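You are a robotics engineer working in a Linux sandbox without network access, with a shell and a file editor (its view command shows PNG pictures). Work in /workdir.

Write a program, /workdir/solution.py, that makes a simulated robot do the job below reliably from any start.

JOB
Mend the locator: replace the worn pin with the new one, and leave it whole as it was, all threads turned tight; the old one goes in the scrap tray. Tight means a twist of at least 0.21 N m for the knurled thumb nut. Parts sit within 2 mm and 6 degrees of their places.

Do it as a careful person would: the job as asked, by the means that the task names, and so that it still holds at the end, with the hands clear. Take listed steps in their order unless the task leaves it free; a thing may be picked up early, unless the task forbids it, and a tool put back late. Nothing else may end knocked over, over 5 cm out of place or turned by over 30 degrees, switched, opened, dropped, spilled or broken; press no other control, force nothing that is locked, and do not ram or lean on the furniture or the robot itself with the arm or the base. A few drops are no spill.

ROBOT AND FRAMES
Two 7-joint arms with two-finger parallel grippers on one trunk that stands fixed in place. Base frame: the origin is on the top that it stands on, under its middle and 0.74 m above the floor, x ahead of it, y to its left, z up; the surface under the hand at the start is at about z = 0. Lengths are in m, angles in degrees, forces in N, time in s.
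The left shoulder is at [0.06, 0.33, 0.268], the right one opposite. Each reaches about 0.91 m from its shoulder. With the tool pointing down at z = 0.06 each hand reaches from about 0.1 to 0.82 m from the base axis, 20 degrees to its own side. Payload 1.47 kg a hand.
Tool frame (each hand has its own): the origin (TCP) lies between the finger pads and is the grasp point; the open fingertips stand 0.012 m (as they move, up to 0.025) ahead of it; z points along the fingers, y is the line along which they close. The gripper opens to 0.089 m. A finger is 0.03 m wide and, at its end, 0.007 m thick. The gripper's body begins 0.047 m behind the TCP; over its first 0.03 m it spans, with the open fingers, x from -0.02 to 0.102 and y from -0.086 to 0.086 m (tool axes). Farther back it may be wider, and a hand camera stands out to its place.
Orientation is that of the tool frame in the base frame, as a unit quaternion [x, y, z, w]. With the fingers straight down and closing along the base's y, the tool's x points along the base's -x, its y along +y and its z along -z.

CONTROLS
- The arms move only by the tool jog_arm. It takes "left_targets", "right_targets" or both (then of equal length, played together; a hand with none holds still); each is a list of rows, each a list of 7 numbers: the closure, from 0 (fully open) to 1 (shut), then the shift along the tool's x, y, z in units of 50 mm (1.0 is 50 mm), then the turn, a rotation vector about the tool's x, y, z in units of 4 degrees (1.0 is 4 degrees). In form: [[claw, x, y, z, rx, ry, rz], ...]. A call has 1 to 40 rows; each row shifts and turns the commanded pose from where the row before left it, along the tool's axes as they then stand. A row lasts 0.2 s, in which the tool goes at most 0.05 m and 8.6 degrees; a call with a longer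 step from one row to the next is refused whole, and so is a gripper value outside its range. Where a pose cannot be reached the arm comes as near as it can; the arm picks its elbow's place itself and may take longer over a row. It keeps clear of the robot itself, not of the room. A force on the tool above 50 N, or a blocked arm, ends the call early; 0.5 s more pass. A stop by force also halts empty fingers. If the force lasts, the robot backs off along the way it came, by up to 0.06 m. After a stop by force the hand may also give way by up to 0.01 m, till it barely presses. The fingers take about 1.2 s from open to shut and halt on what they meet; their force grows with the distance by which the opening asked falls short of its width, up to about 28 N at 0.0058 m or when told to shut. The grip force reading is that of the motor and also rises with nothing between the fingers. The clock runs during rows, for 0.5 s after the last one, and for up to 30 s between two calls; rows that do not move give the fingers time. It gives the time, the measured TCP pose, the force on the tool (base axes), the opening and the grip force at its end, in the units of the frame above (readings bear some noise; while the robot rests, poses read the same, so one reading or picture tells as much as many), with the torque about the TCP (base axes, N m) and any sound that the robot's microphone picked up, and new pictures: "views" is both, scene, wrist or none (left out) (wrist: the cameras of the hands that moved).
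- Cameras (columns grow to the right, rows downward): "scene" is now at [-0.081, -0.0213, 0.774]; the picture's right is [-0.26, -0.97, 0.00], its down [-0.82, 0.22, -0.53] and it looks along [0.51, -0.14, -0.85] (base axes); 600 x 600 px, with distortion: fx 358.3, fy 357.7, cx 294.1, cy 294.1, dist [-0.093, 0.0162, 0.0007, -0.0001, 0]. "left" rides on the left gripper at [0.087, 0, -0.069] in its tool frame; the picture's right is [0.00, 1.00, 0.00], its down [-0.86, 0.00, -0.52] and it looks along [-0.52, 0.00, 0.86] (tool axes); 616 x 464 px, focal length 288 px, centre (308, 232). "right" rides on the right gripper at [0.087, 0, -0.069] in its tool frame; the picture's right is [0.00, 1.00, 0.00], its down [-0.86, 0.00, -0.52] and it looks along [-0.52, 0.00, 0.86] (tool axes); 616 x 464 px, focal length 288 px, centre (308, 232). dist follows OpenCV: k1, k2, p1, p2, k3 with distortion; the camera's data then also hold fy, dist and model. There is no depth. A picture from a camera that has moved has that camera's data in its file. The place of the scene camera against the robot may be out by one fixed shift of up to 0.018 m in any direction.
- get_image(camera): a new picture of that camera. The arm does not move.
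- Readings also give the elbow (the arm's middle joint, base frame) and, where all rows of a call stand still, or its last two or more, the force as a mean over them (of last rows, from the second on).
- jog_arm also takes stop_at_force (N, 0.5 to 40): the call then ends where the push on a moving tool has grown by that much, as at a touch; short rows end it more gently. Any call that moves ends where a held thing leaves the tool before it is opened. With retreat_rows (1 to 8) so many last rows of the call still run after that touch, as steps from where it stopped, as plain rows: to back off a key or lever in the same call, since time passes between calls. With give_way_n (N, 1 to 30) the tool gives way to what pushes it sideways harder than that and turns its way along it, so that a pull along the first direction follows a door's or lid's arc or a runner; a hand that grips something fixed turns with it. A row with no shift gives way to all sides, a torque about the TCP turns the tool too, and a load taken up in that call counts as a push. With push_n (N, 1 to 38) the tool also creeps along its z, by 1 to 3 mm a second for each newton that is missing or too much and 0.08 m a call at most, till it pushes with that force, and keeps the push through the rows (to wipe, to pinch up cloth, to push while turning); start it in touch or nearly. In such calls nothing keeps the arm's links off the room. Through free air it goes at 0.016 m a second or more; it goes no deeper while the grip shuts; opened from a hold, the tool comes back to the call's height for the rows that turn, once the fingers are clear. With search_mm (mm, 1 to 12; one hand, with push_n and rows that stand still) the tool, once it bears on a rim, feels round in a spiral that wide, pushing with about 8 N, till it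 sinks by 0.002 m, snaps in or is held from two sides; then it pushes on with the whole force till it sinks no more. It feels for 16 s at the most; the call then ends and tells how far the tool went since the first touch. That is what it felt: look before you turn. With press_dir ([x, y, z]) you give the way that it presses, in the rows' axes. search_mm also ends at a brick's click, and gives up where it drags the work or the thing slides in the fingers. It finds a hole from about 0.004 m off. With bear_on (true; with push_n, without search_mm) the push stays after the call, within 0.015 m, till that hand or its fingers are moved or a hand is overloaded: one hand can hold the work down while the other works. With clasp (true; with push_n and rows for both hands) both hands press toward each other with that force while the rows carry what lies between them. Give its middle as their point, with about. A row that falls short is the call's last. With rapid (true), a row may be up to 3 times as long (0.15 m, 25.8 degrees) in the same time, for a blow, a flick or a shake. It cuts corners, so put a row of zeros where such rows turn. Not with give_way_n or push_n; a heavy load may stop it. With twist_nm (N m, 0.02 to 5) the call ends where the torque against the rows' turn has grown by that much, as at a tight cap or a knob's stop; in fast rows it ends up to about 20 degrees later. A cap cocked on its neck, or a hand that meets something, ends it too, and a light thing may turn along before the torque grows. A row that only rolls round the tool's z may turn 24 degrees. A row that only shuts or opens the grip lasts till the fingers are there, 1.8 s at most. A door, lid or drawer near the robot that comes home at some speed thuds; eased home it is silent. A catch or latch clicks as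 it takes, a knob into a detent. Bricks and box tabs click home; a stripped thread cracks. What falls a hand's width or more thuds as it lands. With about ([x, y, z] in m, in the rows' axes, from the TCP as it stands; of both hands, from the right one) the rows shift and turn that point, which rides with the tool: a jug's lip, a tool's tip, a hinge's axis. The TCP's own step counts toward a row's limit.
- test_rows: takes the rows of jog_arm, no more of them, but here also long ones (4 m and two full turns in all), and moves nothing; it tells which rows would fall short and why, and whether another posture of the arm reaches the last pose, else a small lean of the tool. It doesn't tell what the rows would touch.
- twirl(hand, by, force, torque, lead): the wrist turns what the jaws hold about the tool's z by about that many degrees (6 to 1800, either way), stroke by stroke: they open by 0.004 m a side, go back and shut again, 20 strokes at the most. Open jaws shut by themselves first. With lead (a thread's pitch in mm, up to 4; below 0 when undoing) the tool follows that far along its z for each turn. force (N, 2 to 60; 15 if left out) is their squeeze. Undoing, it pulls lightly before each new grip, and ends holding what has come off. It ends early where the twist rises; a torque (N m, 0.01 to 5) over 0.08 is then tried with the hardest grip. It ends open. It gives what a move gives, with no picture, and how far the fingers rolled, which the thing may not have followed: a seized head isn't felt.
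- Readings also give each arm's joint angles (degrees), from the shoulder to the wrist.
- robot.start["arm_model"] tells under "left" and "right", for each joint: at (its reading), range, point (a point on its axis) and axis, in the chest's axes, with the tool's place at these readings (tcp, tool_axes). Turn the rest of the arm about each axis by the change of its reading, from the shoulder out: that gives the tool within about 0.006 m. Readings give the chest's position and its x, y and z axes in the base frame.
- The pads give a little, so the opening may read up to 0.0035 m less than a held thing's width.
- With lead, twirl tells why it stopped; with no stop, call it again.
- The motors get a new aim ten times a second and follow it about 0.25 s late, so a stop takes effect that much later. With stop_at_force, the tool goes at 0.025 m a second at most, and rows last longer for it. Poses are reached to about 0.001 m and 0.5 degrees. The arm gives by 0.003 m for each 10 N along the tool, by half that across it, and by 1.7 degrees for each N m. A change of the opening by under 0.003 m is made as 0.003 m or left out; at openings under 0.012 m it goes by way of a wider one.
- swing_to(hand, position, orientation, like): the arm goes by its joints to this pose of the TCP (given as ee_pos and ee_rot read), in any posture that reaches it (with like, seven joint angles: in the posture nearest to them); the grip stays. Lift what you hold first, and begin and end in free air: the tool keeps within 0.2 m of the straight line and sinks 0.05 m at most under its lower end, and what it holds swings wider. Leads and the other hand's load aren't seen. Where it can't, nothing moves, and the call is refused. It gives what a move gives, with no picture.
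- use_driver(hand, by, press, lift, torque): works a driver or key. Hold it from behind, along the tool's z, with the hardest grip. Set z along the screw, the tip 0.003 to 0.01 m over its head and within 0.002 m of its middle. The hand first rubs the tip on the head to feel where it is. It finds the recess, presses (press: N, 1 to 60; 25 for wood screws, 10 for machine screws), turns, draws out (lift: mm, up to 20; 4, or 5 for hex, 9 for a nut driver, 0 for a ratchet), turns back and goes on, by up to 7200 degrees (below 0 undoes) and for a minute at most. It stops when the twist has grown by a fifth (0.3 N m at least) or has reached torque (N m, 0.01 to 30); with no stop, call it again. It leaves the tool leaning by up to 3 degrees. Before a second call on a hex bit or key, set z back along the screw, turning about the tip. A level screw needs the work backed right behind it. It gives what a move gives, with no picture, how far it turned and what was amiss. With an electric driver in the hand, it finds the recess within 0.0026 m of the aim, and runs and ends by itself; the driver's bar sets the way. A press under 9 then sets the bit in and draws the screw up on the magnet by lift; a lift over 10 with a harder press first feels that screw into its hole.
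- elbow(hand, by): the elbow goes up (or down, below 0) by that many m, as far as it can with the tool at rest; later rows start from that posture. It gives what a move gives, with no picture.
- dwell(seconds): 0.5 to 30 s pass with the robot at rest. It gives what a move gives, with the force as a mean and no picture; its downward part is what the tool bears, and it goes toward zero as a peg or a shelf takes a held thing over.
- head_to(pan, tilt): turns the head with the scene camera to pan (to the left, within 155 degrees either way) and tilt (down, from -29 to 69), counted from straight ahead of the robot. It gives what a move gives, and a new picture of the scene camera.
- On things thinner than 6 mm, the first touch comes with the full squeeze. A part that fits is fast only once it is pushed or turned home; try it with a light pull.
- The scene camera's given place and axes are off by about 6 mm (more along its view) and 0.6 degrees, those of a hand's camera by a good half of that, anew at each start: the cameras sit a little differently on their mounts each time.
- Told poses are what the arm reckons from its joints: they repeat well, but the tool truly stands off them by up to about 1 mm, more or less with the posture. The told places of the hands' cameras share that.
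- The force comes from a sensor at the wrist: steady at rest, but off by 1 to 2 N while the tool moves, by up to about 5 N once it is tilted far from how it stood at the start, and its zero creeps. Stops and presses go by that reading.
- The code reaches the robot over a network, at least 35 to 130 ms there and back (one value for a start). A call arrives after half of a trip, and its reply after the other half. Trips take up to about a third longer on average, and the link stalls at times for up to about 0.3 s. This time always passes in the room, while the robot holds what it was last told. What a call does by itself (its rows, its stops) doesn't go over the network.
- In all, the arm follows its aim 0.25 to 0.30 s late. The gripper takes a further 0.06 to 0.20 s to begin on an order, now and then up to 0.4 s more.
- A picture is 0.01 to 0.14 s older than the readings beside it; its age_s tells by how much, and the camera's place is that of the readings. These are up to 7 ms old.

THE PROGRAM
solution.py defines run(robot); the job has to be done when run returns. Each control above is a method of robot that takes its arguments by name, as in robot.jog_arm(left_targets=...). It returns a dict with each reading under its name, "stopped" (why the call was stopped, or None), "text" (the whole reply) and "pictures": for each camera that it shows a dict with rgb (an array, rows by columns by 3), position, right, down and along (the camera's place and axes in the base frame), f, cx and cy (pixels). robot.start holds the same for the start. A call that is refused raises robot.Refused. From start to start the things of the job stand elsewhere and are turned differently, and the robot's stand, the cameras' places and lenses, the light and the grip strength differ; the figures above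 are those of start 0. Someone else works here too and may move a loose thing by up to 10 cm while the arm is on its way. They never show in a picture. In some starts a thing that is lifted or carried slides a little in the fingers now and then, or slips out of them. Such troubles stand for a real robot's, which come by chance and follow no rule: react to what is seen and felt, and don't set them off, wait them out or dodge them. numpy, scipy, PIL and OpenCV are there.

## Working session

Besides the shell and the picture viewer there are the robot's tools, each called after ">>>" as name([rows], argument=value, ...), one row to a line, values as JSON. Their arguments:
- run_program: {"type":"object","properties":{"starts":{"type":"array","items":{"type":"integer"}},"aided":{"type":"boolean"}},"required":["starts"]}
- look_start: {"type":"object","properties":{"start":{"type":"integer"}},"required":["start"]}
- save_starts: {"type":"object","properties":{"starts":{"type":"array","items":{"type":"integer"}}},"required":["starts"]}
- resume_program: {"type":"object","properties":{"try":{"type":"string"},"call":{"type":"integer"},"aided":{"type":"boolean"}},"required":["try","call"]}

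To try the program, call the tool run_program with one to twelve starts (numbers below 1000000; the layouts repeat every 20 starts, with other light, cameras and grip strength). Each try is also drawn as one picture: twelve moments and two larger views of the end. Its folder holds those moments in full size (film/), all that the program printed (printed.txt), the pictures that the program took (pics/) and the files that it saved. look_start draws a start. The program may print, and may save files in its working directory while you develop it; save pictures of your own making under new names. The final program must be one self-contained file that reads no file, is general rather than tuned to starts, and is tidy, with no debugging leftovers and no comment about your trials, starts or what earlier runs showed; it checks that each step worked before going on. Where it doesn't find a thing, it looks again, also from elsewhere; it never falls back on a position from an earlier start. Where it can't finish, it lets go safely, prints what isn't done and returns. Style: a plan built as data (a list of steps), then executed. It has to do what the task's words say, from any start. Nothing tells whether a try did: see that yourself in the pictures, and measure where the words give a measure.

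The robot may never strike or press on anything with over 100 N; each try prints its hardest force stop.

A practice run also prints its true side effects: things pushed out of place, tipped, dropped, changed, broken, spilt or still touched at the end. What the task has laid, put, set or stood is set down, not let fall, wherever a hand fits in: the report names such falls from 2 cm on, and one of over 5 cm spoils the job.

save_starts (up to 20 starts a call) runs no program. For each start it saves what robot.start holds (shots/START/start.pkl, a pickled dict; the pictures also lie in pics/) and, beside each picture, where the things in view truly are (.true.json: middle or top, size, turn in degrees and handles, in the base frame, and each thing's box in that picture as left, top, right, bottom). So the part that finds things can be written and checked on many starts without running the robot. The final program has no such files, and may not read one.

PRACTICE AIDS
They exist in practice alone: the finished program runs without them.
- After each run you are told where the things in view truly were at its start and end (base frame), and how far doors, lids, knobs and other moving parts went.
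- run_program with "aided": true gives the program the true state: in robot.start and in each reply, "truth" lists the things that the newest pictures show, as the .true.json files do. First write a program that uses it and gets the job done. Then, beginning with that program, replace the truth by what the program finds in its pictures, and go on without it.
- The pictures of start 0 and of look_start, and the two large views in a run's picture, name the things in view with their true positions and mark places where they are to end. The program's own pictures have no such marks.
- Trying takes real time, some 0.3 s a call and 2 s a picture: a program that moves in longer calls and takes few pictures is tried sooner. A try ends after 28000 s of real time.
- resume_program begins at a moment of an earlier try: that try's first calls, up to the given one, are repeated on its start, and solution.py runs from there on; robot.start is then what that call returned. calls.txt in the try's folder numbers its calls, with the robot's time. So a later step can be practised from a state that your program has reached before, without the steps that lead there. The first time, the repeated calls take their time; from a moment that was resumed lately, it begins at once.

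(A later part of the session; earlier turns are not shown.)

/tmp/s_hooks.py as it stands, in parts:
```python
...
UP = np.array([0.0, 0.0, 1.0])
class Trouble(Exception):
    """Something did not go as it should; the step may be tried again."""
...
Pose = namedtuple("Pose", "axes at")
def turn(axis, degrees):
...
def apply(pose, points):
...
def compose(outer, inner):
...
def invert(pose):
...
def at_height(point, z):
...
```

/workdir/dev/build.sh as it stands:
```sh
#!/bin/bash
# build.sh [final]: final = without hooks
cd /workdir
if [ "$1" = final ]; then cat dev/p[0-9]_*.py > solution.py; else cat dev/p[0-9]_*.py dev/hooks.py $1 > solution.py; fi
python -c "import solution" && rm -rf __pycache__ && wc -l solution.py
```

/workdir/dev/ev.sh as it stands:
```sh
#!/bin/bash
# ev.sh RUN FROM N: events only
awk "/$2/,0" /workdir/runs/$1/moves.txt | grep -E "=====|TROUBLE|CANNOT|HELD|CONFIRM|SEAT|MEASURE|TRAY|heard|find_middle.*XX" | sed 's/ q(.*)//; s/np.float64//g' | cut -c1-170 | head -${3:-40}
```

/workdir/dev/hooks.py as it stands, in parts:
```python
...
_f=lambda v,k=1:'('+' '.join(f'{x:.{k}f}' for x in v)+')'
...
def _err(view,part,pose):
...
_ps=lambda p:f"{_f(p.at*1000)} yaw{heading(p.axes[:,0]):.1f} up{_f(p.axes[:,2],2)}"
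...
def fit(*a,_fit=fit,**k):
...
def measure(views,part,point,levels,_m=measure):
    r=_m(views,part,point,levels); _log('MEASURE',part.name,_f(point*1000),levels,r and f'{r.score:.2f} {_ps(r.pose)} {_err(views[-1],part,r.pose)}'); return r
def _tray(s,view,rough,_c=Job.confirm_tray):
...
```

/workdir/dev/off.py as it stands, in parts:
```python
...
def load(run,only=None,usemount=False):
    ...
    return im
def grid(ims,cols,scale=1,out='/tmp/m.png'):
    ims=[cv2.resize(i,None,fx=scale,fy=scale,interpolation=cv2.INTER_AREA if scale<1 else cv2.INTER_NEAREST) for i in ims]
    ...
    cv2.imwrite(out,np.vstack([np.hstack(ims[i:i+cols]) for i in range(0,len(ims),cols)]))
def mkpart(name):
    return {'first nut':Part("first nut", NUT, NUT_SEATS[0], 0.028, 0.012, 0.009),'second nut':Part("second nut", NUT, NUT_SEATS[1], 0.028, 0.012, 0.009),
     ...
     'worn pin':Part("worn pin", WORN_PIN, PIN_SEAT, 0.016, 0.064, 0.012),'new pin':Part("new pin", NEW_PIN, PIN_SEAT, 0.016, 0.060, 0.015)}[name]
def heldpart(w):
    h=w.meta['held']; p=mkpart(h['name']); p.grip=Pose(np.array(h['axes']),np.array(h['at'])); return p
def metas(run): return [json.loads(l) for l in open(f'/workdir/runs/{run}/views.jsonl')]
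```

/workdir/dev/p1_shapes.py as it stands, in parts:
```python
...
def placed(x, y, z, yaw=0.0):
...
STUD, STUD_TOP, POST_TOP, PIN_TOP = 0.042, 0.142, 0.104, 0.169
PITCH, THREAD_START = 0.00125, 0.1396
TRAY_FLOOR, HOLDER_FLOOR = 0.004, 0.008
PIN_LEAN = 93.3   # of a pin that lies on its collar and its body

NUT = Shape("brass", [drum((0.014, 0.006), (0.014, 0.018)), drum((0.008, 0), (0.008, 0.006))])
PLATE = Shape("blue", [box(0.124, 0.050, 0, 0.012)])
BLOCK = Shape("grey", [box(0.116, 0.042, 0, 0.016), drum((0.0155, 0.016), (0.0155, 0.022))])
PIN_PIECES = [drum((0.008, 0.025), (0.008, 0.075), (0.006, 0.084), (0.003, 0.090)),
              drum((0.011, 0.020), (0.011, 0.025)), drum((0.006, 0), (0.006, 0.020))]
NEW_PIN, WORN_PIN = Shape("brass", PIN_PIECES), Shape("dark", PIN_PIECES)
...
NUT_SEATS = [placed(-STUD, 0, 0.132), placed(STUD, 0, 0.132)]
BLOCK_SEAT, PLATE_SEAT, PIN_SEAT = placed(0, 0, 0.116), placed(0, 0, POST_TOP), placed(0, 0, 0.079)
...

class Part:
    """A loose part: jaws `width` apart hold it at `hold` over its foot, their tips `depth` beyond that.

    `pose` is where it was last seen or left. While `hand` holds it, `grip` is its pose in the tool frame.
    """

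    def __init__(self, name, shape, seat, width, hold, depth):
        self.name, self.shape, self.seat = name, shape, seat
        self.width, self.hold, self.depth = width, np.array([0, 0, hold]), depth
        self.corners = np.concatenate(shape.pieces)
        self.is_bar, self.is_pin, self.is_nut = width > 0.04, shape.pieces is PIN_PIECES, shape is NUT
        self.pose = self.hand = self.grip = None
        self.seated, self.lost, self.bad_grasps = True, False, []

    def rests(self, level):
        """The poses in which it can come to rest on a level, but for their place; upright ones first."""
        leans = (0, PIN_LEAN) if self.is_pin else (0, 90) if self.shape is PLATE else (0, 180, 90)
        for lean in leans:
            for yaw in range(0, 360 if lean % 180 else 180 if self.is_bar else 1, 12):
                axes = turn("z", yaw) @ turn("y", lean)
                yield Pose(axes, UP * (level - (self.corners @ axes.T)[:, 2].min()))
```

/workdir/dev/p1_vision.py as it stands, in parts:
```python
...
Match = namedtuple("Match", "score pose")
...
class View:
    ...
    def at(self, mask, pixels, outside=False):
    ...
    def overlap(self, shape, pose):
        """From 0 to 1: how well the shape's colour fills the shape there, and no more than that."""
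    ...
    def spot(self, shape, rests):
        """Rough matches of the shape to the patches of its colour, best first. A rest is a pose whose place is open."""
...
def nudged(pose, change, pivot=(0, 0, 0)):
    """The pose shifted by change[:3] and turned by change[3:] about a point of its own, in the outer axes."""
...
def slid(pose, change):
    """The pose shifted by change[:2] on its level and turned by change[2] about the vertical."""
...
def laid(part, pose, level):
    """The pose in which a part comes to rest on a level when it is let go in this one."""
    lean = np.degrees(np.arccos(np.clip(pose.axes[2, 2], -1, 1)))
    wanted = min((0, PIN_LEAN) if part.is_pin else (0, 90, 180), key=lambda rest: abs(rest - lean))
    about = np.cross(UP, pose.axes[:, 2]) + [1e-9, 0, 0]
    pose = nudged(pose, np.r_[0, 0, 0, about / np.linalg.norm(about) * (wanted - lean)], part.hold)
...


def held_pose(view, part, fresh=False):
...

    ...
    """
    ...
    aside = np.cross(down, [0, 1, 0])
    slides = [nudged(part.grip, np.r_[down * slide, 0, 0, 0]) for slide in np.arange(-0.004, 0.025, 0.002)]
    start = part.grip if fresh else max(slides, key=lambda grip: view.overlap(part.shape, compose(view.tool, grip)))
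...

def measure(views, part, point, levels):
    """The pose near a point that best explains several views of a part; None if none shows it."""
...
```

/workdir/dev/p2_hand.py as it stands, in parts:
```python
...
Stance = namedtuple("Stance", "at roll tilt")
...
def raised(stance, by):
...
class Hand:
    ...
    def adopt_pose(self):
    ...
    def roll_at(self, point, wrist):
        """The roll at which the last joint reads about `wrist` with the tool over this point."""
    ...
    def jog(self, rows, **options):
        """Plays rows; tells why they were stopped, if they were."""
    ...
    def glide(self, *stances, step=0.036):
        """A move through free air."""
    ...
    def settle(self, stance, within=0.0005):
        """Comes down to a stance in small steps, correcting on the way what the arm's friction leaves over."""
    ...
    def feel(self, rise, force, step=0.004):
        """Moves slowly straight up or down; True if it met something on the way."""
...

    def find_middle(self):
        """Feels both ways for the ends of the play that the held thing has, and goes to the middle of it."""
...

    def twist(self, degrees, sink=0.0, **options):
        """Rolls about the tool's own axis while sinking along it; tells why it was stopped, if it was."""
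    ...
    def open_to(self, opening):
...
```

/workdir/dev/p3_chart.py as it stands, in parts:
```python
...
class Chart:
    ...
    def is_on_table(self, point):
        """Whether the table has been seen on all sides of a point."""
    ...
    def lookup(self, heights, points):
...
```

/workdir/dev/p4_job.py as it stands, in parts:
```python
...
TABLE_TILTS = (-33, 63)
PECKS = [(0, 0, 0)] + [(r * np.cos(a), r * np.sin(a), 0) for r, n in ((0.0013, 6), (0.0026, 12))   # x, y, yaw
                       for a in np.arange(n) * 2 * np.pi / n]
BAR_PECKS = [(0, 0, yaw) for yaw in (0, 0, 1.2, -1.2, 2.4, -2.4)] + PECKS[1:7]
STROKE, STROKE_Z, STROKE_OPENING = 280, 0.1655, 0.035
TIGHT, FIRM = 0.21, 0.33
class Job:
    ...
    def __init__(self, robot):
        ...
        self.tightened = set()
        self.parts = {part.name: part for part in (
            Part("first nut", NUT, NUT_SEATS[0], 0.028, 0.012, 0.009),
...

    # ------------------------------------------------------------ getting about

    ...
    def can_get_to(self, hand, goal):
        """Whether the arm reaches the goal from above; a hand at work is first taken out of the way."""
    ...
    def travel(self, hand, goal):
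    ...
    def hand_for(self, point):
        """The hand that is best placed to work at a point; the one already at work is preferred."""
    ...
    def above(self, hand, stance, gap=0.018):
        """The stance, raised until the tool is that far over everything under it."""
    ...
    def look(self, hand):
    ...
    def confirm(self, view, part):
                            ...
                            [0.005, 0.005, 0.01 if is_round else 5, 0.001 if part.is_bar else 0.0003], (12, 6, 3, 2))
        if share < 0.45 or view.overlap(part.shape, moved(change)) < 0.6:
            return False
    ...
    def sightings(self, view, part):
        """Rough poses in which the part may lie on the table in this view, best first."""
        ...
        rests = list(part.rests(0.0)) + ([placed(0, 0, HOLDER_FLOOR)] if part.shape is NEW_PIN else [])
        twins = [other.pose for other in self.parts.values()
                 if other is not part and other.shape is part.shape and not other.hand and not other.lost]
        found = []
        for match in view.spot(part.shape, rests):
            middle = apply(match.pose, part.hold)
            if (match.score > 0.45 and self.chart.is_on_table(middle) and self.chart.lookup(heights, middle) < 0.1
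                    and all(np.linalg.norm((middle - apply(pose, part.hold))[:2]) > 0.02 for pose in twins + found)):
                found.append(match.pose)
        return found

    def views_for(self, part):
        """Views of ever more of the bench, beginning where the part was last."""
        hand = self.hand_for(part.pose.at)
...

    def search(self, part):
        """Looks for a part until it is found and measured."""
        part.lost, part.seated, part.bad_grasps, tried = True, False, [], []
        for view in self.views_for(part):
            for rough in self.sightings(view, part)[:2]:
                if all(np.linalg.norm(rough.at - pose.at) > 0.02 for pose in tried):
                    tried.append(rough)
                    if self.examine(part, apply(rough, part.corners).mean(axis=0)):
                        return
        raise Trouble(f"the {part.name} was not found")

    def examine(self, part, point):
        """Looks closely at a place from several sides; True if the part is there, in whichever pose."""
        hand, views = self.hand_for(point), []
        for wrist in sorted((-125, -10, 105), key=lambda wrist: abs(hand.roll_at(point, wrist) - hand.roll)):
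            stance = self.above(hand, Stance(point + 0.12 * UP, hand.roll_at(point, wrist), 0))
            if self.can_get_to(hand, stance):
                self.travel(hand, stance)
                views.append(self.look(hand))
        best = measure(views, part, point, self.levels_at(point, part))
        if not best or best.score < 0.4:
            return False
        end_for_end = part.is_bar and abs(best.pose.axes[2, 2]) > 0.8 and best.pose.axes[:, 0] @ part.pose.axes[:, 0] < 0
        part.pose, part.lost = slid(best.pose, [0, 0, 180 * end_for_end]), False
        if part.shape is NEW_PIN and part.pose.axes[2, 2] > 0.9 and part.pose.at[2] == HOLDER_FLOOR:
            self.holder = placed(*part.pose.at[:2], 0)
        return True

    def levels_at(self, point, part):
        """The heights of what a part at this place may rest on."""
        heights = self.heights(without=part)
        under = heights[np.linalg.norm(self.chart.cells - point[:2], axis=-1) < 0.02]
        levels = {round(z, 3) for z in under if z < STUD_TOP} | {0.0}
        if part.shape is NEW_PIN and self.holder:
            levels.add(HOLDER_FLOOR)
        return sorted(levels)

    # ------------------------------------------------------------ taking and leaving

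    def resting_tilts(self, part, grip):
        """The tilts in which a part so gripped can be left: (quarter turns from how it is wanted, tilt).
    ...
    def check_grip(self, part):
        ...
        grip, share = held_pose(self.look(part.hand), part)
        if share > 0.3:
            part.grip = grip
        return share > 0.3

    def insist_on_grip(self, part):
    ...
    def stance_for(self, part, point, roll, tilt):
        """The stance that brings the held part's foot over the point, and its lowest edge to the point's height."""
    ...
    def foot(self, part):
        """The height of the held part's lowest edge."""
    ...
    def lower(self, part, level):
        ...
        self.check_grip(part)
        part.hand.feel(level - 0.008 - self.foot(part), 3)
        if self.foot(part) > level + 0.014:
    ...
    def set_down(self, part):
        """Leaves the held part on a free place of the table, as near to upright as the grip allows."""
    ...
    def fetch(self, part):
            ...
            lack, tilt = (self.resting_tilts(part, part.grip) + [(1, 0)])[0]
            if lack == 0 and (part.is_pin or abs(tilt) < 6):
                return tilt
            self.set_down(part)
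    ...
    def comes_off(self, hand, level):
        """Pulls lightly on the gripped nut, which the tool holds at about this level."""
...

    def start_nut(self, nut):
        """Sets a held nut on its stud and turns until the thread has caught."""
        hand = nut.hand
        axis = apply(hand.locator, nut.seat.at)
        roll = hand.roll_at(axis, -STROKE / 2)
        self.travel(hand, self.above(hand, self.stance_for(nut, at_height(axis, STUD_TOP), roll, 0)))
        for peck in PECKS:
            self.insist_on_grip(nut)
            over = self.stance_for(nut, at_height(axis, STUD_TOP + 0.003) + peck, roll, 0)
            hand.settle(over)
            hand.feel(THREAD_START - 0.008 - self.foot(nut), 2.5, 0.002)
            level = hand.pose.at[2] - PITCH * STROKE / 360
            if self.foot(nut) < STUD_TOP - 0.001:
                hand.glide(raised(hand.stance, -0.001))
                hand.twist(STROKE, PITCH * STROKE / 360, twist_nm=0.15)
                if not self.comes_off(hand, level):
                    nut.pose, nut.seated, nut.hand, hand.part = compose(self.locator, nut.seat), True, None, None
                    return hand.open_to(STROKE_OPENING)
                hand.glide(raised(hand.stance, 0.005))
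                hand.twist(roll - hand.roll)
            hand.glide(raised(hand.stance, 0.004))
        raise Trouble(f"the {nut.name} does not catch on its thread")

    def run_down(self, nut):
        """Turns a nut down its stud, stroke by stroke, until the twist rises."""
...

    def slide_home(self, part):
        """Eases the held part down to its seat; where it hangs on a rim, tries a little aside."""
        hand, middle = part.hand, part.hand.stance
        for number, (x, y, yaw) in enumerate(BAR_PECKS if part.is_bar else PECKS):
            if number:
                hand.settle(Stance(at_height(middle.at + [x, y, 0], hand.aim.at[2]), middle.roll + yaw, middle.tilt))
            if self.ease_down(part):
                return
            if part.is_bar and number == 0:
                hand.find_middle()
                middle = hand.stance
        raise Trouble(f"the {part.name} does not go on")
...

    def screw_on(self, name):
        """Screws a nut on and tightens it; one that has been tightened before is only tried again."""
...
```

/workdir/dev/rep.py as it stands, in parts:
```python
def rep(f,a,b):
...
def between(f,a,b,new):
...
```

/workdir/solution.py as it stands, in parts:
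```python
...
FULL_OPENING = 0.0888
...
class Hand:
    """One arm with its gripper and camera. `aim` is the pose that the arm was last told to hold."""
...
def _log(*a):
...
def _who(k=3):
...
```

```bash
cd /workdir; python - <<'E'
exec(open('/workdir/dev/rep.py').read())
F='p4_job.py'
between('p2_hand.py','    def find_middle(self):','    def twist(','''    def grope(self):
        """Pushes lightly down, feeling round in a spiral, until the held thing has found its way and bears again."""
        down = [float(v) for v in -self.aim.axes[2]]
        self.jog([[self.closure, 0, 0, 0, 0, 0, 0]] * 2, push_n=4, search_mm=4, press_dir=down)
        self.adopt_pose()

''')
between(F,'PECKS = [(0, 0, 0)]','STROKE, STROKE_Z','')
between(F,'    def slide_home(self, part):','    def screw_on(','''    def slide_home(self, part):
        """Eases the held part down to its seat, groping for the way wherever it catches."""
        hand, level = part.hand, part.seat.at[2]
        hand.feel(level - 0.003 - self.foot(part), 4)
        for _ in range(3):
            if self.foot(part) > level + 0.0018:
                hand.grope()
        if self.foot(part) > level + 0.0018:
            raise Trouble(f"the {part.name} does not go right down")

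''')
between(F,'    def start_nut(self, nut):','    def run_down(','''    def start_nut(self, nut):
        """Sets a held nut on its stud and turns until the thread has caught."""
        hand = nut.hand
        axis = apply(hand.locator, nut.seat.at)
        roll = hand.roll_at(axis, -STROKE / 2)
        self.travel(hand, self.above(hand, self.stance_for(nut, at_height(axis, STUD_TOP), roll, 0)))
        for attempt in range(3):
            self.insist_on_grip(nut)
            hand.settle(self.stance_for(nut, at_height(axis, STUD_TOP + 0.003), roll, 0))
            hand.feel(THREAD_START - 0.008 - self.foot(nut), 2.5, 0.002)
            if attempt or self.foot(nut) > STUD_TOP - 0.001:
                hand.grope()
            level = hand.pose.at[2] - PITCH * STROKE / 360
            hand.glide(raised(hand.stance, -0.001))
            hand.twist(STROKE, PITCH * STROKE / 360, twist_nm=0.15)
            if not self.comes_off(hand, level):
                nut.pose, nut.seated, nut.hand, hand.part = compose(self.locator, nut.seat), True, None, None
                return hand.open_to(STROKE_OPENING)
            hand.glide(raised(hand.stance, 0.015), step=0.005)
            hand.twist(roll - hand.roll)
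        self.set_down(nut)
        raise Trouble(f"the {nut.name} does not catch on its thread")

''')
# parts
between('p1_shapes.py','class Part:',None,'''class Part:
    """A loose part: jaws `width` apart hold it at `hold` over its foot, their tips `depth` beyond that.

    It can rest at any of `leans` from upright. A sight of it counts if the share `clarity` of its outline fits.
    `pose` is where it was last seen or left. While `hand` holds it, `grip` is its pose in the tool frame.
    """

    def __init__(self, name, shape, seat, width, hold, depth, leans, clarity):
        self.name, self.shape, self.seat = name, shape, seat
        self.width, self.hold, self.depth = width, np.array([0, 0, hold]), depth
        self.leans, self.clarity = leans, clarity
        self.corners = np.concatenate(shape.pieces)
        self.is_bar, self.is_pin, self.is_nut = width > 0.04, shape.pieces is PIN_PIECES, shape is NUT
        self.pose = self.hand = self.grip = None
        self.seated, self.lost, self.bad_grasps = shape is not NEW_PIN, False, []

    def rests(self, level):
        """The poses in which it can come to rest on a level, but for their place."""
        for lean in self.leans:
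            for yaw in range(0, 360 if lean % 180 else 180 if self.is_bar else 1, 12):
                axes = turn("z", yaw) @ turn("y", lean)
                yield Pose(axes, UP * (level - (self.corners @ axes.T)[:, 2].min()))


def new_parts():
    return {part.name: part for part in (
        Part("first nut", NUT, NUT_SEATS[0], 0.028, 0.012, 0.009, (0, 47, 90, 180), 0.75),
        Part("second nut", NUT, NUT_SEATS[1], 0.028, 0.012, 0.009, (0, 47, 90, 180), 0.75),
        Part("rest block", BLOCK, BLOCK_SEAT, 0.042, 0.008, 0.0055, (0, 90, 180), 0.5),
        Part("keeper plate", PLATE, PLATE_SEAT, 0.050, 0.006, 0.004, (0, 90), 0.55),
        Part("worn pin", WORN_PIN, PIN_SEAT, 0.016, 0.064, 0.012, (0, 93.3), 0.3),
        Part("new pin", NEW_PIN, PIN_SEAT, 0.016, 0.060, 0.015, (0, 93.3), 0.35))}


def lean_of(pose):
    return np.degrees(np.arccos(np.clip(pose.axes[2, 2], -1, 1)))
''')
rep('p1_shapes.py','PIN_LEAN = 93.3   # of a pin that lies on its collar and its body\n','')
between(F,'        self.parts = {part.name: part for part in (','    # ------------------------------------------------------------ getting about','        self.parts = new_parts()\n\n')
rep('p1_vision.py','''    lean = np.degrees(np.arccos(np.clip(pose.axes[2, 2], -1, 1)))
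    wanted = min((0, PIN_LEAN) if part.is_pin else (0, 90, 180), key=lambda rest: abs(rest - lean))
''','''    lean = lean_of(pose)
    wanted = min({*part.leans, 180}, key=lambda rest: abs(rest - lean))
''')
rep('p1_vision.py','np.arange(-0.004, 0.025, 0.002)','np.arange(-0.004, 0.03, 0.002)')
between('p1_vision.py','def measure(views, part, point, levels):',None,'''def fitted(views, part, rough, spread):
    """The pose near a rough one that best explains several views; spread is for x, y, z and the turns about them."""
    middle = part.corners.mean(axis=0)
    change, share = fit(lambda change: [(view, part.shape, nudged(rough, change, middle), []) for view in views],
                        spread, (12, 6, 3, 2))
    pose = nudged(rough, change, middle)
    return Match(share * (np.mean([view.overlap(part.shape, pose) for view in views]) > 0.6), pose)


def measure(views, part, point, levels):
    """The best match of a part near a point to several views: at rest on one of the levels, or else propped up."""
    matches = [Match(0, None)]
    for level in levels:
        roughs = {}
        for view in views:
            for match in view.spot(part.shape, list(part.rests(level))):
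                lean = round(lean_of(match.pose))
                near = np.linalg.norm((apply(match.pose, part.corners).mean(axis=0) - point)[:2]) < 0.06
                if near and match.score > roughs.get(lean, Match(0.35, None)).score:
                    roughs[lean] = match
        for _, rough in roughs.values():
            matches.append(fitted(views, part, rough, [0.005, 0.005, 1e-7, 1e-4, 1e-4, 8]))
            if matches[-1].score < 0.85:
                share, pose = fitted(views, part, rough, [0.005, 0.005, 0.005, 6, 6, 8])
                matches.append(Match(share - 0.1, pose))
    return max(matches, key=lambda match: match.score)
''')
rep(F,'''        if share < 0.45 or view.overlap''','''        if share < part.clarity or view.overlap''')
rep(F,'''        if share > 0.3:
            part.grip = grip
        return share > 0.3
''','''        if share > part.clarity:
            part.grip = grip
        return share > part.clarity
''')
between(F,'    def search(self, part):','    # ------------------------------------------------------------ taking and leaving','''    def search(self, part):
        """Looks for a part until it is found and measured."""
        part.lost, part.seated, part.bad_grasps, tried = True, False, [], []
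        last = apply(part.pose, part.hold)
        if np.linalg.norm((last - self.locator.at)[:2]) < 0.08 and last[2] > POST_TOP:
            if self.examine(part, at_height(last, POST_TOP)):
                return
        for view in self.views_for(part):
            for rough in self.sightings(view, part)[:2]:
                if all(np.linalg.norm(rough.at - pose.at) > 0.02 for pose in tried):
                    tried.append(rough)
                    if self.examine(part, apply(rough, part.corners).mean(axis=0)):
                        return
        raise Trouble(f"the {part.name} was not found")

    def examine(self, part, point):
        """Looks closely at a place from several sides; True if the part is there, in whichever pose."""
        hand, views = self.hand_for(point), []
        for wrist in sorted((-125, -10, 105), key=lambda wrist: abs(hand.roll_at(point, wrist) - hand.roll)):
            stance = self.above(hand, Stance(point + 0.12 * UP, hand.roll_at(point, wrist), 0))
            if self.can_get_to(hand, stance):
                self.travel(hand, stance)
                views.append(self.look(hand))
        share, pose = measure(views, part, point, self.levels_at(point, part))
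        if share < part.clarity or self.is_taken_by_twin(part, pose):
            return False
        end_for_end = part.is_bar and pose.axes[:, 0] @ part.pose.axes[:, 0] < 0 and abs(pose.axes[2, 2]) > 0.8
        part.pose, part.lost = slid(pose, [0, 0, 180 * end_for_end]), False
        ends = apply(compose(invert(compose(self.locator, part.seat)), pose), [[0, 0, 0], [0, 0, 0.02]])
        part.seated = not part.is_nut and np.abs(ends - [[0, 0, 0], [0, 0, 0.02]]).max() < 0.002
        if part.shape is NEW_PIN and lean_of(pose) < 10 and abs(pose.at[2] - HOLDER_FLOOR) < 0.002:
            self.holder = placed(*pose.at[:2], 0)
        return True

    def is_taken_by_twin(self, part, pose):
        """Whether the other nut is known to be at this place."""
        return any(np.linalg.norm(apply(other.pose, other.hold) - apply(pose, part.hold)) < 0.02
                   for other in self.parts.values()
                   if other is not part and other.shape is part.shape and not other.hand and not other.lost)

    def levels_at(self, point, part):
        """The heights of what a part at this place may rest on."""
        heights = self.heights(without=part)
        levels = {0.0, *heights[np.linalg.norm(self.chart.cells - point[:2], axis=-1) < 0.03].round(3)}
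        if point[2] >= POST_TOP:
            levels |= {part.seat.at[2], STUD_TOP}
        if part.shape is NEW_PIN:
            levels.add(HOLDER_FLOOR)
        return sorted(level for level in levels if level <= STUD_TOP)

''')
between(F,'        twins = [other.pose for other','    def views_for(','''        found = []
        for score, pose in view.spot(part.shape, rests):
            middle = apply(pose, part.hold)
            if (score > 0.45 and self.chart.is_on_table(middle) and self.chart.lookup(heights, middle) < 0.1
                    and all(np.linalg.norm((middle - apply(other, part.hold))[:2]) > 0.02 for other in found)
                    and not self.is_taken_by_twin(part, pose)):
                found.append(pose)
        return found

''')
rep(F,'''            if lack == 0 and (part.is_pin or abs(tilt) < 6):
''','''            centred = abs(apply(part.grip, part.hold)[0]) < 0.002 and abs(tilt) < 3
            if lack == 0 and (part.is_pin or centred or part.is_bar and abs(tilt) < 6):
''')
rep(F,'level - 0.008 - self.foot(part), 3)','level - 0.012 - self.foot(part), 3)')
rep('hooks.py',"""levels,r and f'{r.score:.2f} {_ps(r.pose)} {_err(views[-1],part,r.pose)}')""","""_f(np.array(levels)*1000,0),r.pose and f'{r.score:.2f} {_ps(r.pose)} {_err(views[-1],part,r.pose)}')""")
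between('off.py','def mkpart(name):','def heldpart(','def mkpart(name): return new_parts()[name]\n')
E
cat > /tmp/t8.py <<'E'
exec(open('/workdir/dev/off.py').read())
for run in ('021_start122','021_start126','016_start103'):
    ms=metas(run); ns=[m['n'] for m in ms if m['who'].startswith('examine')]
    names={'021_start122':['second nut','keeper plate'],'021_start126':['new pin'],'016_start103':['rest block']}[run]
    for k,name in enumerate(names):
        g=ns[3*k:3*k+3]; V=load(run,g,True); vs=[V[n] for n in g]; part=mkpart(name); t0=time.time()
        pt=np.array(vs[0].meta['at'])
        r=measure(vs,part,pt,[0,.014,.03,.104] if 'plate' in name else [0.0,.008]); key=name.split()[1]
        t=min([t for t in vs[0].meta['truth'] if key in t['name']],key=lambda t:np.linalg.norm(np.array(t['centre'])-pt))
        print(run,name,'%.2f'%r.score,(apply(r.pose,[0,0,part.corners[:,2].max()/2])-t['centre'])*1000,'lean %.1f'%lean_of(r.pose),t['tilt'],'%.1fs'%(time.time()-t0))
E
python /tmp/t8.py
```

```text
021_start122 second nut 0.92 [ 0.15 -0.12  0.28] lean 47.0 47 2.0s
021_start122 keeper plate 0.91 [ 0.26 -0.13 -0.  ] lean 0.0 0 2.5s
021_start126 new pin 0.86 [ 0.68 -0.29  0.  ] lean 0.0 0 1.2s
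016_start103 rest block 0.85 [ 0.38  0.37 -0.  ] lean 0.0 0 3.0s
```

```bash
cd /workdir; cat > dev/drops.py <<'E'

# ======== DEV: induced drops
_RNG=[None]; _EP={'part':None,'n':0,'at':None,'drops':0}
def _djog(s,rows,_j=Hand.jog,**kw):
    if _RNG[0] is None: _RNG[0]=np.random.default_rng(int(np.asarray(s.robot.start['pictures']['scene']['rgb']).sum()) if s.robot.start.get('pictures') else 1)
    if not s.part:
        if not s.parked and _EP['part'] and not _EP['part'].hand: _EP['part']=None
        return _j(s,rows,**kw)
    if _EP['part'] is not s.part:
        _EP.update(part=s.part,n=0,at=_RNG[0].integers(3,38) if _RNG[0].random()<(.42 if _EP['drops']<4 else 0) else None)
    if 'push_n' in kw or 'twist_nm' in kw or not any(np.abs(r[1:4]).max()>.03 for r in map(np.array,rows)): return _j(s,rows,**kw)
    k=None if _EP['at'] is None else _EP['at']-_EP['n']; _EP['n']+=len(rows)
    if k is None or k>=len(rows): return _j(s,rows,**kw)
    _EP['at']=None; _EP['drops']+=1; c=1-(s.part.width+.008)/FULL_OPENING
    rows=[list(r) for r in rows[:k+4]]
    for r in rows[k:]: r[0]=c
    _j(s,rows); _j(s,[[c,0,0,0,0,0,0]]*3); _j(s,[[1.,0,0,0,0,0,0]]); s.adopt_pose()
    _log('DROPPED',s.part.name,_f(s.pose.at*1000,0),_who(4)); raise Trouble(f'(induced) drop of {s.part.name}')
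Hand.jog=_djog
E
sed -i 's/TROUBLE|CANNOT/TROUBLE|DROPPED|CANNOT/' dev/ev.sh
dev/build.sh final && cp solution.py /tmp/final_a.py; dev/build.sh dev/drops.py
```

```text
1431 solution.py
1552 solution.py
```

>>> run_program(starts=[135,136,137,138,139,140,141,145], aided=true)

```text
start 135: the program ran to its end; ended at 948 s after 568 calls; force stops 0; side effects: none; picture: runs/024_start135/film.png
truly, at the start (base frame, m): new pin middle [0.34, 0.2, 0.053], turned -90.0 degrees; blue keeper plate middle [0.285, 0.0, 0.11], turned -90.0 degrees; black rest block middle [0.285, 0.0, 0.127], turned -90.0 degrees; knurled thumb nut middle [0.285, 0.042, 0.141], turned -90.0 degrees; knurled thumb nut middle [0.285, -0.042, 0.141], turned -90.0 degrees; worn pin middle [0.285, 0.0, 0.124], turned -90.0 degrees; loc scrap top [0.28, -0.243, 0.004], turned -91.0 degrees; leaflet middle [0.507, 0.129, 0.133], turned -92.0 degrees; scrap tray middle [0.28, -0.243, 0.018], turned -91.0 degrees
truly, at the end (base frame, m): new pin middle [0.285, 0.0, 0.124], turned -146.0 degrees; blue keeper plate middle [0.285, 0.0, 0.11], turned -90.0 degrees; black rest block middle [0.285, 0.001, 0.127], turned -90.0 degrees; knurled thumb nut middle [0.285, 0.042, 0.141], turned -17.0 degrees; knurled thumb nut middle [0.285, -0.042, 0.141], turned 7.0 degrees; worn pin middle [0.273, -0.241, 0.013], turned 1.0 degrees; loc scrap top [0.28, -0.243, 0.004], turned -91.0 degrees; scrap tray middle [0.28, -0.243, 0.018], turned -91.0 degrees
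take off the rest block: (induced) drop of rest block
take off the rest block: (induced) drop of rest block
lay the worn pin in the scrap tray: (induced) drop of worn pin
fit the new pin: (induced) drop of new pin
The locator is mended.

start 136: the program ran to its end; ended at 1183 s after 740 calls; force stops 0; side effects: none; picture: runs/024_start136/film.png
truly, at the start (base frame, m): new pin middle [0.39, 0.25, 0.053], turned -90.0 degrees; blue keeper plate middle [0.335, 0.05, 0.11], turned -90.0 degrees; black rest block middle [0.335, 0.05, 0.127], turned -90.0 degrees; knurled thumb nut middle [0.335, 0.092, 0.141], turned -90.0 degrees; knurled thumb nut middle [0.335, 0.008, 0.141], turned -90.0 degrees; worn pin middle [0.335, 0.05, 0.124], turned -90.0 degrees; loc scrap top [0.317, -0.174, 0.004], turned -58.0 degrees; leaflet middle [0.625, 0.019, 0.133], turned -89.0 degrees; scrap tray middle [0.317, -0.174, 0.018], turned -58.0 degrees
truly, at the end (base frame, m): new pin middle [0.335, 0.05, 0.124], turned -90.0 degrees; blue keeper plate middle [0.335, 0.05, 0.11], turned -90.0 degrees; black rest block middle [0.335, 0.049, 0.127], turned -91.0 degrees; knurled thumb nut middle [0.335, 0.092, 0.141], turned 58.0 degrees; knurled thumb nut middle [0.335, 0.008, 0.141], turned -130.0 degrees; worn pin middle [0.32, -0.171, 0.013], turned -153.0 degrees; loc scrap top [0.317, -0.174, 0.004], turned -58.0 degrees
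take off the second nut: (induced) drop of second nut
take off the rest block: the right hand lost what it held
take off the rest block: (induced) drop of rest block
take off the rest block: the right hand lost what it held
take off the rest block: (induced) drop of rest block
fit the rest block: no hand can get at the rest block
fit the rest block: the right hand lost what it held
The locator is mended.

start 137: the program ran to its end; ended at 3234 s after 1531 calls; force stops 2, the hardest at 75 N; side effects: none; picture: runs/024_start137/film.png
truly, at the start (base frame, m): new pin middle [0.34, 0.2, 0.053], turned -90.0 degrees; blue keeper plate middle [0.285, 0.0, 0.11], turned -90.0 degrees; black rest block middle [0.285, 0.0, 0.127], turned -90.0 degrees; knurled thumb nut middle [0.285, 0.042, 0.141], turned -90.0 degrees; knurled thumb nut middle [0.285, -0.042, 0.141], turned -90.0 degrees; worn pin middle [0.285, 0.0, 0.124], turned -90.0 degrees; loc scrap top [0.342, -0.211, 0.004], turned -90.0 degrees; leaflet middle [0.578, -0.036, 0.133], turned -100.0 degrees; scrap tray middle [0.342, -0.211, 0.018], turned -90.0 degrees
truly, at the end (base frame, m): new pin middle [0.34, 0.2, 0.053], turned -90.0 degrees; blue keeper plate middle [0.461, -0.541, 0.006], turned -90.0 degrees; black rest block middle [0.28, -0.298, 0.019], turned -86.0 degrees; knurled thumb nut middle [0.321, -0.522, 0.009], turned 61.0 degrees; knurled thumb nut middle [0.374, -0.432, 0.009], turned -125.0 degrees; worn pin middle [0.381, -0.203, 0.014], turned -163.0 degrees; loc scrap top [0.374, -0.197, 0.004], turned -73.0 degrees
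take off the first nut: (induced) drop of first nut
take off the rest block: (induced) drop of rest block
take off the rest block: the rest block was not found
take off the rest block: the rest block was not found
lay the worn pin in the scrap tray: (induced) drop of worn pin
lay the worn pin in the scrap tray: the worn pin was not found
lay the worn pin in the scrap tray: the worn pin was not found
lay the worn pin in the scrap tray: the worn pin was not found
lay the worn pin in the scrap tray: the worn pin was not found
lay the worn pin in the scrap tray: the worn pin was not found
lay the worn pin in the scrap tray: the right arm was stopped (stopped in row 16 (right hand): the force on the tool passed its limit at 66 N (the readings are from after the stop); the commanded pose is now the measured one)
lay the worn pin in the scrap tray: the right arm was stopped (stopped in row 16 (right hand): the force on the tool passed its limit at 75 N (the readings are from after the stop); the commanded pose is now the measured one)
let go safely: the right arm fell short of its aim
Not done: lay the worn pin in the scrap tray; fit the new pin; fit the keeper plate; fit the rest block; screw on the first nut; screw on the second nut; make sure that the first nut is still tight; make sure that the worn pin still lies in the tray; take the hands clear

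start 138: the program ran to its end; ended at 1437 s after 869 calls; force stops 0; side effects: none; picture: runs/024_start138/film.png
truly, at the start (base frame, m): new pin middle [0.39, 0.25, 0.053], turned -90.0 degrees; blue keeper plate middle [0.335, 0.05, 0.11], turned -90.0 degrees; black rest block middle [0.335, 0.05, 0.127], turned -90.0 degrees; knurled thumb nut middle [0.335, 0.092, 0.141], turned -90.0 degrees; knurled thumb nut middle [0.335, 0.008, 0.141], turned -90.0 degrees; worn pin middle [0.335, 0.05, 0.124], turned -90.0 degrees; loc scrap top [0.298, -0.168, 0.004], turned -105.0 degrees; leaflet middle [0.652, 0.165, 0.133], turned -89.0 degrees; scrap tray middle [0.298, -0.168, 0.018], turned -105.0 degrees
truly, at the end (base frame, m): new pin middle [0.335, 0.05, 0.124], turned -90.0 degrees; blue keeper plate middle [0.335, 0.05, 0.11], turned -90.0 degrees; black rest block middle [0.335, 0.049, 0.127], turned -89.0 degrees; knurled thumb nut middle [0.335, 0.092, 0.141], turned -104.0 degrees; knurled thumb nut middle [0.335, 0.008, 0.141], turned -10.0 degrees; worn pin middle [0.301, -0.169, 0.013], turned -170.0 degrees; loc scrap top [0.298, -0.168, 0.004], turned -105.0 degrees
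take off the rest block: (induced) drop of rest block
fit the keeper plate: (induced) drop of keeper plate
fit the keeper plate: (induced) drop of keeper plate
screw on the second nut: (induced) drop of second nut
screw on the second nut: the second nut did not sit properly in the fingers
screw on the second nut: the second nut was not found
screw on the second nut: the left arm fell short of its aim
The locator is mended.

start 139: the program ran to its end; ended at 2068 s after 1148 calls; force stops 0; side effects: none; picture: runs/024_start139/film.png
truly, at the start (base frame, m): new pin middle [0.34, 0.35, 0.053], turned -90.0 degrees; blue keeper plate middle [0.285, 0.15, 0.11], turned -90.0 degrees; black rest block middle [0.285, 0.15, 0.127], turned -90.0 degrees; knurled thumb nut middle [0.285, 0.192, 0.141], turned -90.0 degrees; knurled thumb nut middle [0.285, 0.108, 0.141], turned -90.0 degrees; worn pin middle [0.285, 0.15, 0.124], turned -90.0 degrees; loc scrap top [0.257, -0.088, 0.004], turned -118.0 degrees; leaflet middle [0.56, 0.095, 0.133], turned -91.0 degrees; scrap tray middle [0.257, -0.088, 0.018], turned -118.0 degrees
truly, at the end (base frame, m): new pin middle [0.34, 0.35, 0.053], turned -90.0 degrees; blue keeper plate middle [0.285, 0.15, 0.11], turned -90.0 degrees; black rest block middle [0.285, 0.15, 0.127], turned -90.0 degrees; knurled thumb nut middle [0.285, 0.192, 0.148], turned -94.0 degrees; knurled thumb nut middle [0.388, -0.307, 0.009], turned -87.0 degrees; worn pin middle [0.285, 0.15, 0.124], turned -90.0 degrees; loc scrap top [0.257, -0.088, 0.004], turned -118.0 degrees
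take off the second nut: (induced) drop of second nut
take off the second nut: the second nut was not found
take off the second nut: the second nut was not found
take off the second nut: the second nut was not found
take off the second nut: the second nut was not found
take off the second nut: the second nut was not found
take off the second nut: the second nut was not found
take off the second nut: the second nut was not found
Not done: take off the second nut; take off the rest block; take off the keeper plate; lay the worn pin in the scrap tray; fit the new pin; fit the keeper plate; fit the rest block; screw on the first nut; screw on the second nut; make sure that the first nut is still tight; make sure that the worn pin still lies in the tray; take the hands clear

start 140: the program ran to its end; ended at 882 s after 497 calls; force stops 0; side effects: none; picture: runs/024_start140/film.png
truly, at the start (base frame, m): new pin middle [0.34, 0.15, 0.053], turned -90.0 degrees; blue keeper plate middle [0.285, -0.05, 0.11], turned -90.0 degrees; black rest block middle [0.285, -0.05, 0.127], turned -90.0 degrees; knurled thumb nut middle [0.285, -0.008, 0.141], turned -90.0 degrees; knurled thumb nut middle [0.285, -0.092, 0.141], turned -90.0 degrees; worn pin middle [0.285, -0.05, 0.124], turned -90.0 degrees; loc scrap top [0.408, -0.337, 0.004], turned -126.0 degrees; scrap tray middle [0.408, -0.337, 0.018], turned -126.0 degrees; leaflet middle [0.543, 0.077, 0.133], turned -91.0 degrees
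truly, at the end (base frame, m): new pin middle [0.285, -0.05, 0.124], turned -135.0 degrees; blue keeper plate middle [0.285, -0.049, 0.11], turned -90.0 degrees; black rest block middle [0.457, -0.059, 0.011], turned 147.0 degrees; knurled thumb nut middle [0.292, -0.553, 0.009], turned -168.0 degrees; knurled thumb nut middle [0.349, -0.477, 0.009], turned -131.0 degrees; worn pin middle [0.412, -0.335, 0.014], turned 143.0 degrees; loc scrap top [0.408, -0.337, 0.004], turned -126.0 degrees; scrap tray middle [0.408, -0.337, 0.018], turned -126.0 degrees
take off the rest block: (induced) drop of rest block
take off the keeper plate: (induced) drop of keeper plate
fit the rest block: no hand can get at the rest block
fit the rest block: no hand can get at the rest block
fit the rest block: no hand can get at the rest block
fit the rest block: no hand can get at the rest block
fit the rest block: no hand can get at the rest block
fit the rest block: no hand can get at the rest block
fit the rest block: no hand can get at the rest block
fit the rest block: no hand can get at the rest block
Not done: fit the rest block; screw on the first nut; screw on the second nut; make sure that the first nut is still tight; make sure that the worn pin still lies in the tray; take the hands clear

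start 141: the program ran to its end; ended at 2906 s after 1480 calls; force stops 0; side effects: none; picture: runs/024_start141/film.png
truly, at the start (base frame, m): new pin middle [0.39, 0.25, 0.053], turned -90.0 degrees; blue keeper plate middle [0.335, 0.05, 0.11], turned -90.0 degrees; black rest block middle [0.335, 0.05, 0.127], turned -90.0 degrees; knurled thumb nut middle [0.335, 0.092, 0.141], turned -90.0 degrees; knurled thumb nut middle [0.335, 0.008, 0.141], turned -90.0 degrees; worn pin middle [0.335, 0.05, 0.124], turned -90.0 degrees; loc scrap top [0.434, -0.244, 0.004], turned -74.0 degrees; scrap tray middle [0.434, -0.244, 0.018], turned -74.0 degrees; leaflet middle [0.583, 0.126, 0.133], turned -91.0 degrees
truly, at the end (base frame, m): new pin middle [0.335, 0.05, 0.124], turned -120.0 degrees; blue keeper plate middle [0.335, 0.05, 0.11], turned -90.0 degrees; black rest block middle [0.38, -0.138, 0.031], turned -94.0 degrees; knurled thumb nut middle [0.361, -0.487, 0.009], turned 103.0 degrees; knurled thumb nut middle [0.398, -0.403, 0.009], turned -126.0 degrees; worn pin middle [0.412, -0.257, 0.014], turned 6.0 degrees; loc scrap top [0.433, -0.249, 0.004], turned -73.0 degrees; scrap tray middle [0.433, -0.249, 0.018], turned -73.0 degrees
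take off the first nut: the right hand lost what it held
lay the worn pin in the scrap tray: (induced) drop of worn pin
fit the keeper plate: (induced) drop of keeper plate
fit the rest block: (induced) drop of rest block
fit the rest block: the rest block was not found
fit the rest block: the rest block was not found
fit the rest block: the rest block was not found
fit the rest block: the rest block was not found
fit the rest block: the rest block was not found
fit the rest block: the rest block was not found
fit the rest block: the left arm fell short of its aim
Not done: fit the rest block; screw on the first nut; screw on the second nut; make sure that the first nut is still tight; make sure that the worn pin still lies in the tray; take the hands clear

start 145: the program ran to its end; ended at 837 s after 543 calls; force stops 0; side effects: none; picture: runs/024_start145/film.png
truly, at the start (base frame, m): new pin middle [0.39, 0.3, 0.053], turned -90.0 degrees; blue keeper plate middle [0.335, 0.1, 0.11], turned -90.0 degrees; black rest block middle [0.335, 0.1, 0.127], turned -90.0 degrees; knurled thumb nut middle [0.335, 0.142, 0.141], turned -90.0 degrees; knurled thumb nut middle [0.335, 0.058, 0.141], turned -90.0 degrees; worn pin middle [0.335, 0.1, 0.124], turned -90.0 degrees; loc scrap top [0.527, -0.144, 0.004], turned -113.0 degrees; leaflet middle [0.548, 0.211, 0.133], turned -95.0 degrees; scrap tray middle [0.527, -0.144, 0.018], turned -113.0 degrees
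truly, at the end (base frame, m): new pin middle [0.335, 0.1, 0.124], turned -45.0 degrees; blue keeper plate middle [0.335, 0.1, 0.11], turned -90.0 degrees
take off the second nut: (induced) drop of second nut
take off the second nut: the right arm fell short of its aim
fit the new pin: (induced) drop of new pin
screw on the second nut: (induced) drop of second nut
The locator is mended.
```

```bash
cd /workdir; dev/ev.sh 024_start139 "DROPPED" 9; echo; dev/ev.sh 024_start140 "DROPPED" 5;  dev/ev.sh 024_start140 "===== fit the rest" 10; echo; dev/ev.sh 024_start141 "DROPPED rest" 8; echo;  dev/ev.sh 024_start137 "DROPPED rest" 16; dev/ev.sh 024_start137 "DROPPED worn" 8
```

```text
[328] DROPPED second nut (302 93 213) travel<set_down<take_off
[328] TROUBLE (induced) drop of second nut
[342] MEASURE second nut (302.3 93.5 104.0) (0 14 30 116 132 142) None
[369] MEASURE second nut (352.4 367.2 14.0) (0 28 33 98) None
[384] MEASURE second nut (327.2 244.2 14.0) (0 14) None
[410] MEASURE second nut (228.5 229.1 14.0) (0 14) None
[440] MEASURE second nut (307.9 424.4 14.0) (0) None
[452] MEASURE second nut (163.9 297.3 14.0) (0) None
[484] MEASURE second nut (358.0 413.7 14.0) (0) None

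[352] DROPPED rest block (319 -196 174) travel<set_down<take_off
[352] TROUBLE (induced) drop of rest block
[368] MEASURE rest block (378.1 -54.7 58.0) (0) None
[380] MEASURE rest block (408.4 -111.6 58.0) (0) None
[404] MEASURE rest block (326.7 -93.0 58.0) (0 14 30 116) None
[678] ===== fit the rest block calls 404
[678] TROUBLE no hand can get at the rest block
[694] MEASURE rest block (455.8 -59.0 17.4) (0 40 60 80) 0.84 (455.7 -58.4 -0.0) yaw147.1 up(0.00 -0.00 1.00) ERR(-1.3 0.6 -0.0) yaw0.1 ttilt0
[694] TROUBLE no hand can get at the rest block
[724] MEASURE rest block (456.0 -59.6 17.4) (0 40 60 80) 0.83 (455.9 -58.6 -0.0) yaw147.0 up(0.00 0.00 1.00) ERR(-1.1 0.4 -0.0) yaw0.0 ttilt0
[724] TROUBLE no hand can get at the rest block
[753] MEASURE rest block (457.0 -59.7 17.4) (0 40 60 80) 0.85 (455.7 -58.3 -0.0) yaw147.1 up(0.00 0.00 1.00) ERR(-1.3 0.7 -0.0) yaw0.1 ttilt0
[753] TROUBLE no hand can get at the rest block
[783] MEASURE rest block (401.4 -42.9 58.0) (0) 0.79 (455.6 -58.8 -0.0) yaw146.8 up(-0.00 0.00 1.00) ERR(-1.4 0.2 -0.0) yaw-0.2 ttilt0
[783] TROUBLE no hand can get at the rest block

[678] DROPPED rest block (370 -77 183) travel<hover_over_seat<put_on
[678] TROUBLE (induced) drop of rest block
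[697] MEASURE rest block (438.1 -561.0 58.0) (0) None
[711] MEASURE rest block (333.0 -135.7 58.0) (0) 0.30 (380.7 -129.1 22.0) yaw-93.5 up(0.00 0.00 -1.00) ERR(0.7 8.9 -20.0) yaw0.5 ttilt19
[734] MEASURE rest block (417.8 -146.8 58.0) (0 4 35) 0.30 (373.1 -137.3 22.0) yaw-101.3 up(0.00 -0.00 -1.00) ERR(-6.9 0.7 -20.0) yaw-7.3 ttilt19
[753] MEASURE rest block (403.4 18.4 58.0) (0 14) None
[779] MEASURE rest block (416.7 -31.1 58.0) (0) None
[795] MEASURE rest block (471.3 -653.1 4.6) (0 20) None

[384] DROPPED rest block (253 -398 249) travel<set_down<take_off
[384] TROUBLE (induced) drop of rest block
[400] MEASURE rest block (257.4 -325.2 58.0) (0) 0.45 (284.0 -297.9 29.3) yaw-86.1 up(-0.12 -0.01 -0.99) ERR(2.7 0.1 -0.6) yaw-0.1 ttilt130
[412] MEASURE rest block (282.2 -299.5 17.4) (0 4 35) 0.28 (283.5 -293.7 0.0) yaw93.9 up(-0.00 0.00 1.00) ERR(3.5 4.3 -8.0) yaw-0.1 ttilt130
[436] MEASURE rest block (281.3 -292.0 4.6) (0 4 35) 0.30 (283.3 -294.8 0.0) yaw93.9 up(-0.00 0.00 1.00) ERR(3.3 3.2 -8.0) yaw-0.1 ttilt130
[461] MEASURE rest block (349.2 -340.6 58.0) (0) None
[484] MEASURE rest block (354.2 -57.3 58.0) (0 14) None
[503] MEASURE rest block (436.4 -150.3 58.0) (0 40 60) None
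[521] MEASURE rest block (443.8 -105.2 58.0) (0 40 60 80) None
[547] MEASURE rest block (514.2 -262.7 58.0) (0 120 140) None
[565] MEASURE rest block (446.0 -274.1 58.0) (0) None
[592] MEASURE rest block (359.3 78.8 58.0) (0 14) None
[607] MEASURE rest block (314.0 38.5 58.0) (0 14 30 116 142) None
[635] MEASURE rest block (350.8 -268.8 58.0) (0 4 35) None
[657] MEASURE rest block (506.5 102.4 58.0) (0 40 60 80 100 120 140) None
[690] MEASURE rest block (406.5 -144.7 58.0) (0 4 35) None
[1187] DROPPED worn pin (349 -225 100) travel<hover_over_tray<scrap
[1187] TROUBLE (induced) drop of worn pin
[1205] MEASURE worn pin (289.9 -281.5 10.0) (0 26 40 60) 0.19 (267.1 -266.8 38.4) yaw95.2 up(0.09 -0.99 -0.06) ERR(-109.8 -108.6 21.8) yaw78.2 ttilt93
[1220] MEASURE worn pin (269.5 -328.4 10.0) (0 26) 0.27 (268.7 -271.3 33.7) yaw93.0 up(0.08 -1.00 -0.05) ERR(-108.8 -113.1 17.4) yaw76.0 ttilt93
[1243] MEASURE worn pin (291.3 -286.9 10.0) (0 26 40 60) 0.20 (267.1 -271.3 31.2) yaw74.9 up(0.10 -0.99 -0.03) ERR(-109.5 -113.1 16.1) yaw57.9 ttilt93
[1273] MEASURE worn pin (579.1 -292.8 10.0) (0) None
[1292] MEASURE worn pin (274.5 -330.8 10.0) (0 26) 0.26 (267.1 -269.9 31.0) yaw75.4 up(0.10 -0.99 -0.02) ERR(-109.4 -111.7 16.3) yaw58.4 ttilt93
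[1316] MEASURE worn pin (279.8 -341.9 42.4) (0 26) 0.20 (269.2 -267.7 12.4) yaw96.3 up(0.11 -0.99 -0.06) ERR(-107.0 -109.4 -4.2) yaw79.3 ttilt93
```

```bash
cd /workdir; cat > dev/pick.py <<'E'
# pick.py scale cols run:pattern:k ... -> /tmp/m.png : k-th VIEW after the pattern in moves.txt
import sys,re,cv2,numpy as np
sc,cols=float(sys.argv[1]),int(sys.argv[2]); ims=[]
for a in sys.argv[3:]:
    run,pat,ks=a.split(':'); L=open(f'/workdir/runs/{run}/moves.txt').read(); L=L[L.index(pat):]
    ns=re.findall(r'VIEW (\d+)',L)
    for k in ks.split(','):
        n=int(ns[int(k)]); im=cv2.imread(f'/workdir/runs/{run}/v{n:03d}.png'); im=(255*(im/255.)**.75).astype(np.uint8)
        im=cv2.resize(im,None,fx=sc,fy=sc,interpolation=cv2.INTER_AREA); cv2.putText(im,f'{run[-3:]}:{n}',(3,14),0,.5,(255,255,255),1); ims.append(im)
while len(ims)%cols: ims.append(ims[0]*0)
cv2.imwrite('/tmp/m.png',np.vstack([np.hstack(ims[i:i+cols]) for i in range(0,len(ims),cols)]))
E
python dev/pick.py 0.7 3 "024_start139:DROPPED:0,1,2" "024_start140:no hand can:0,1,2" "024_start141:DROPPED rest:0,4,5" "024_start137:DROPPED rest:1,2,3"
```

```text
(no output)
```

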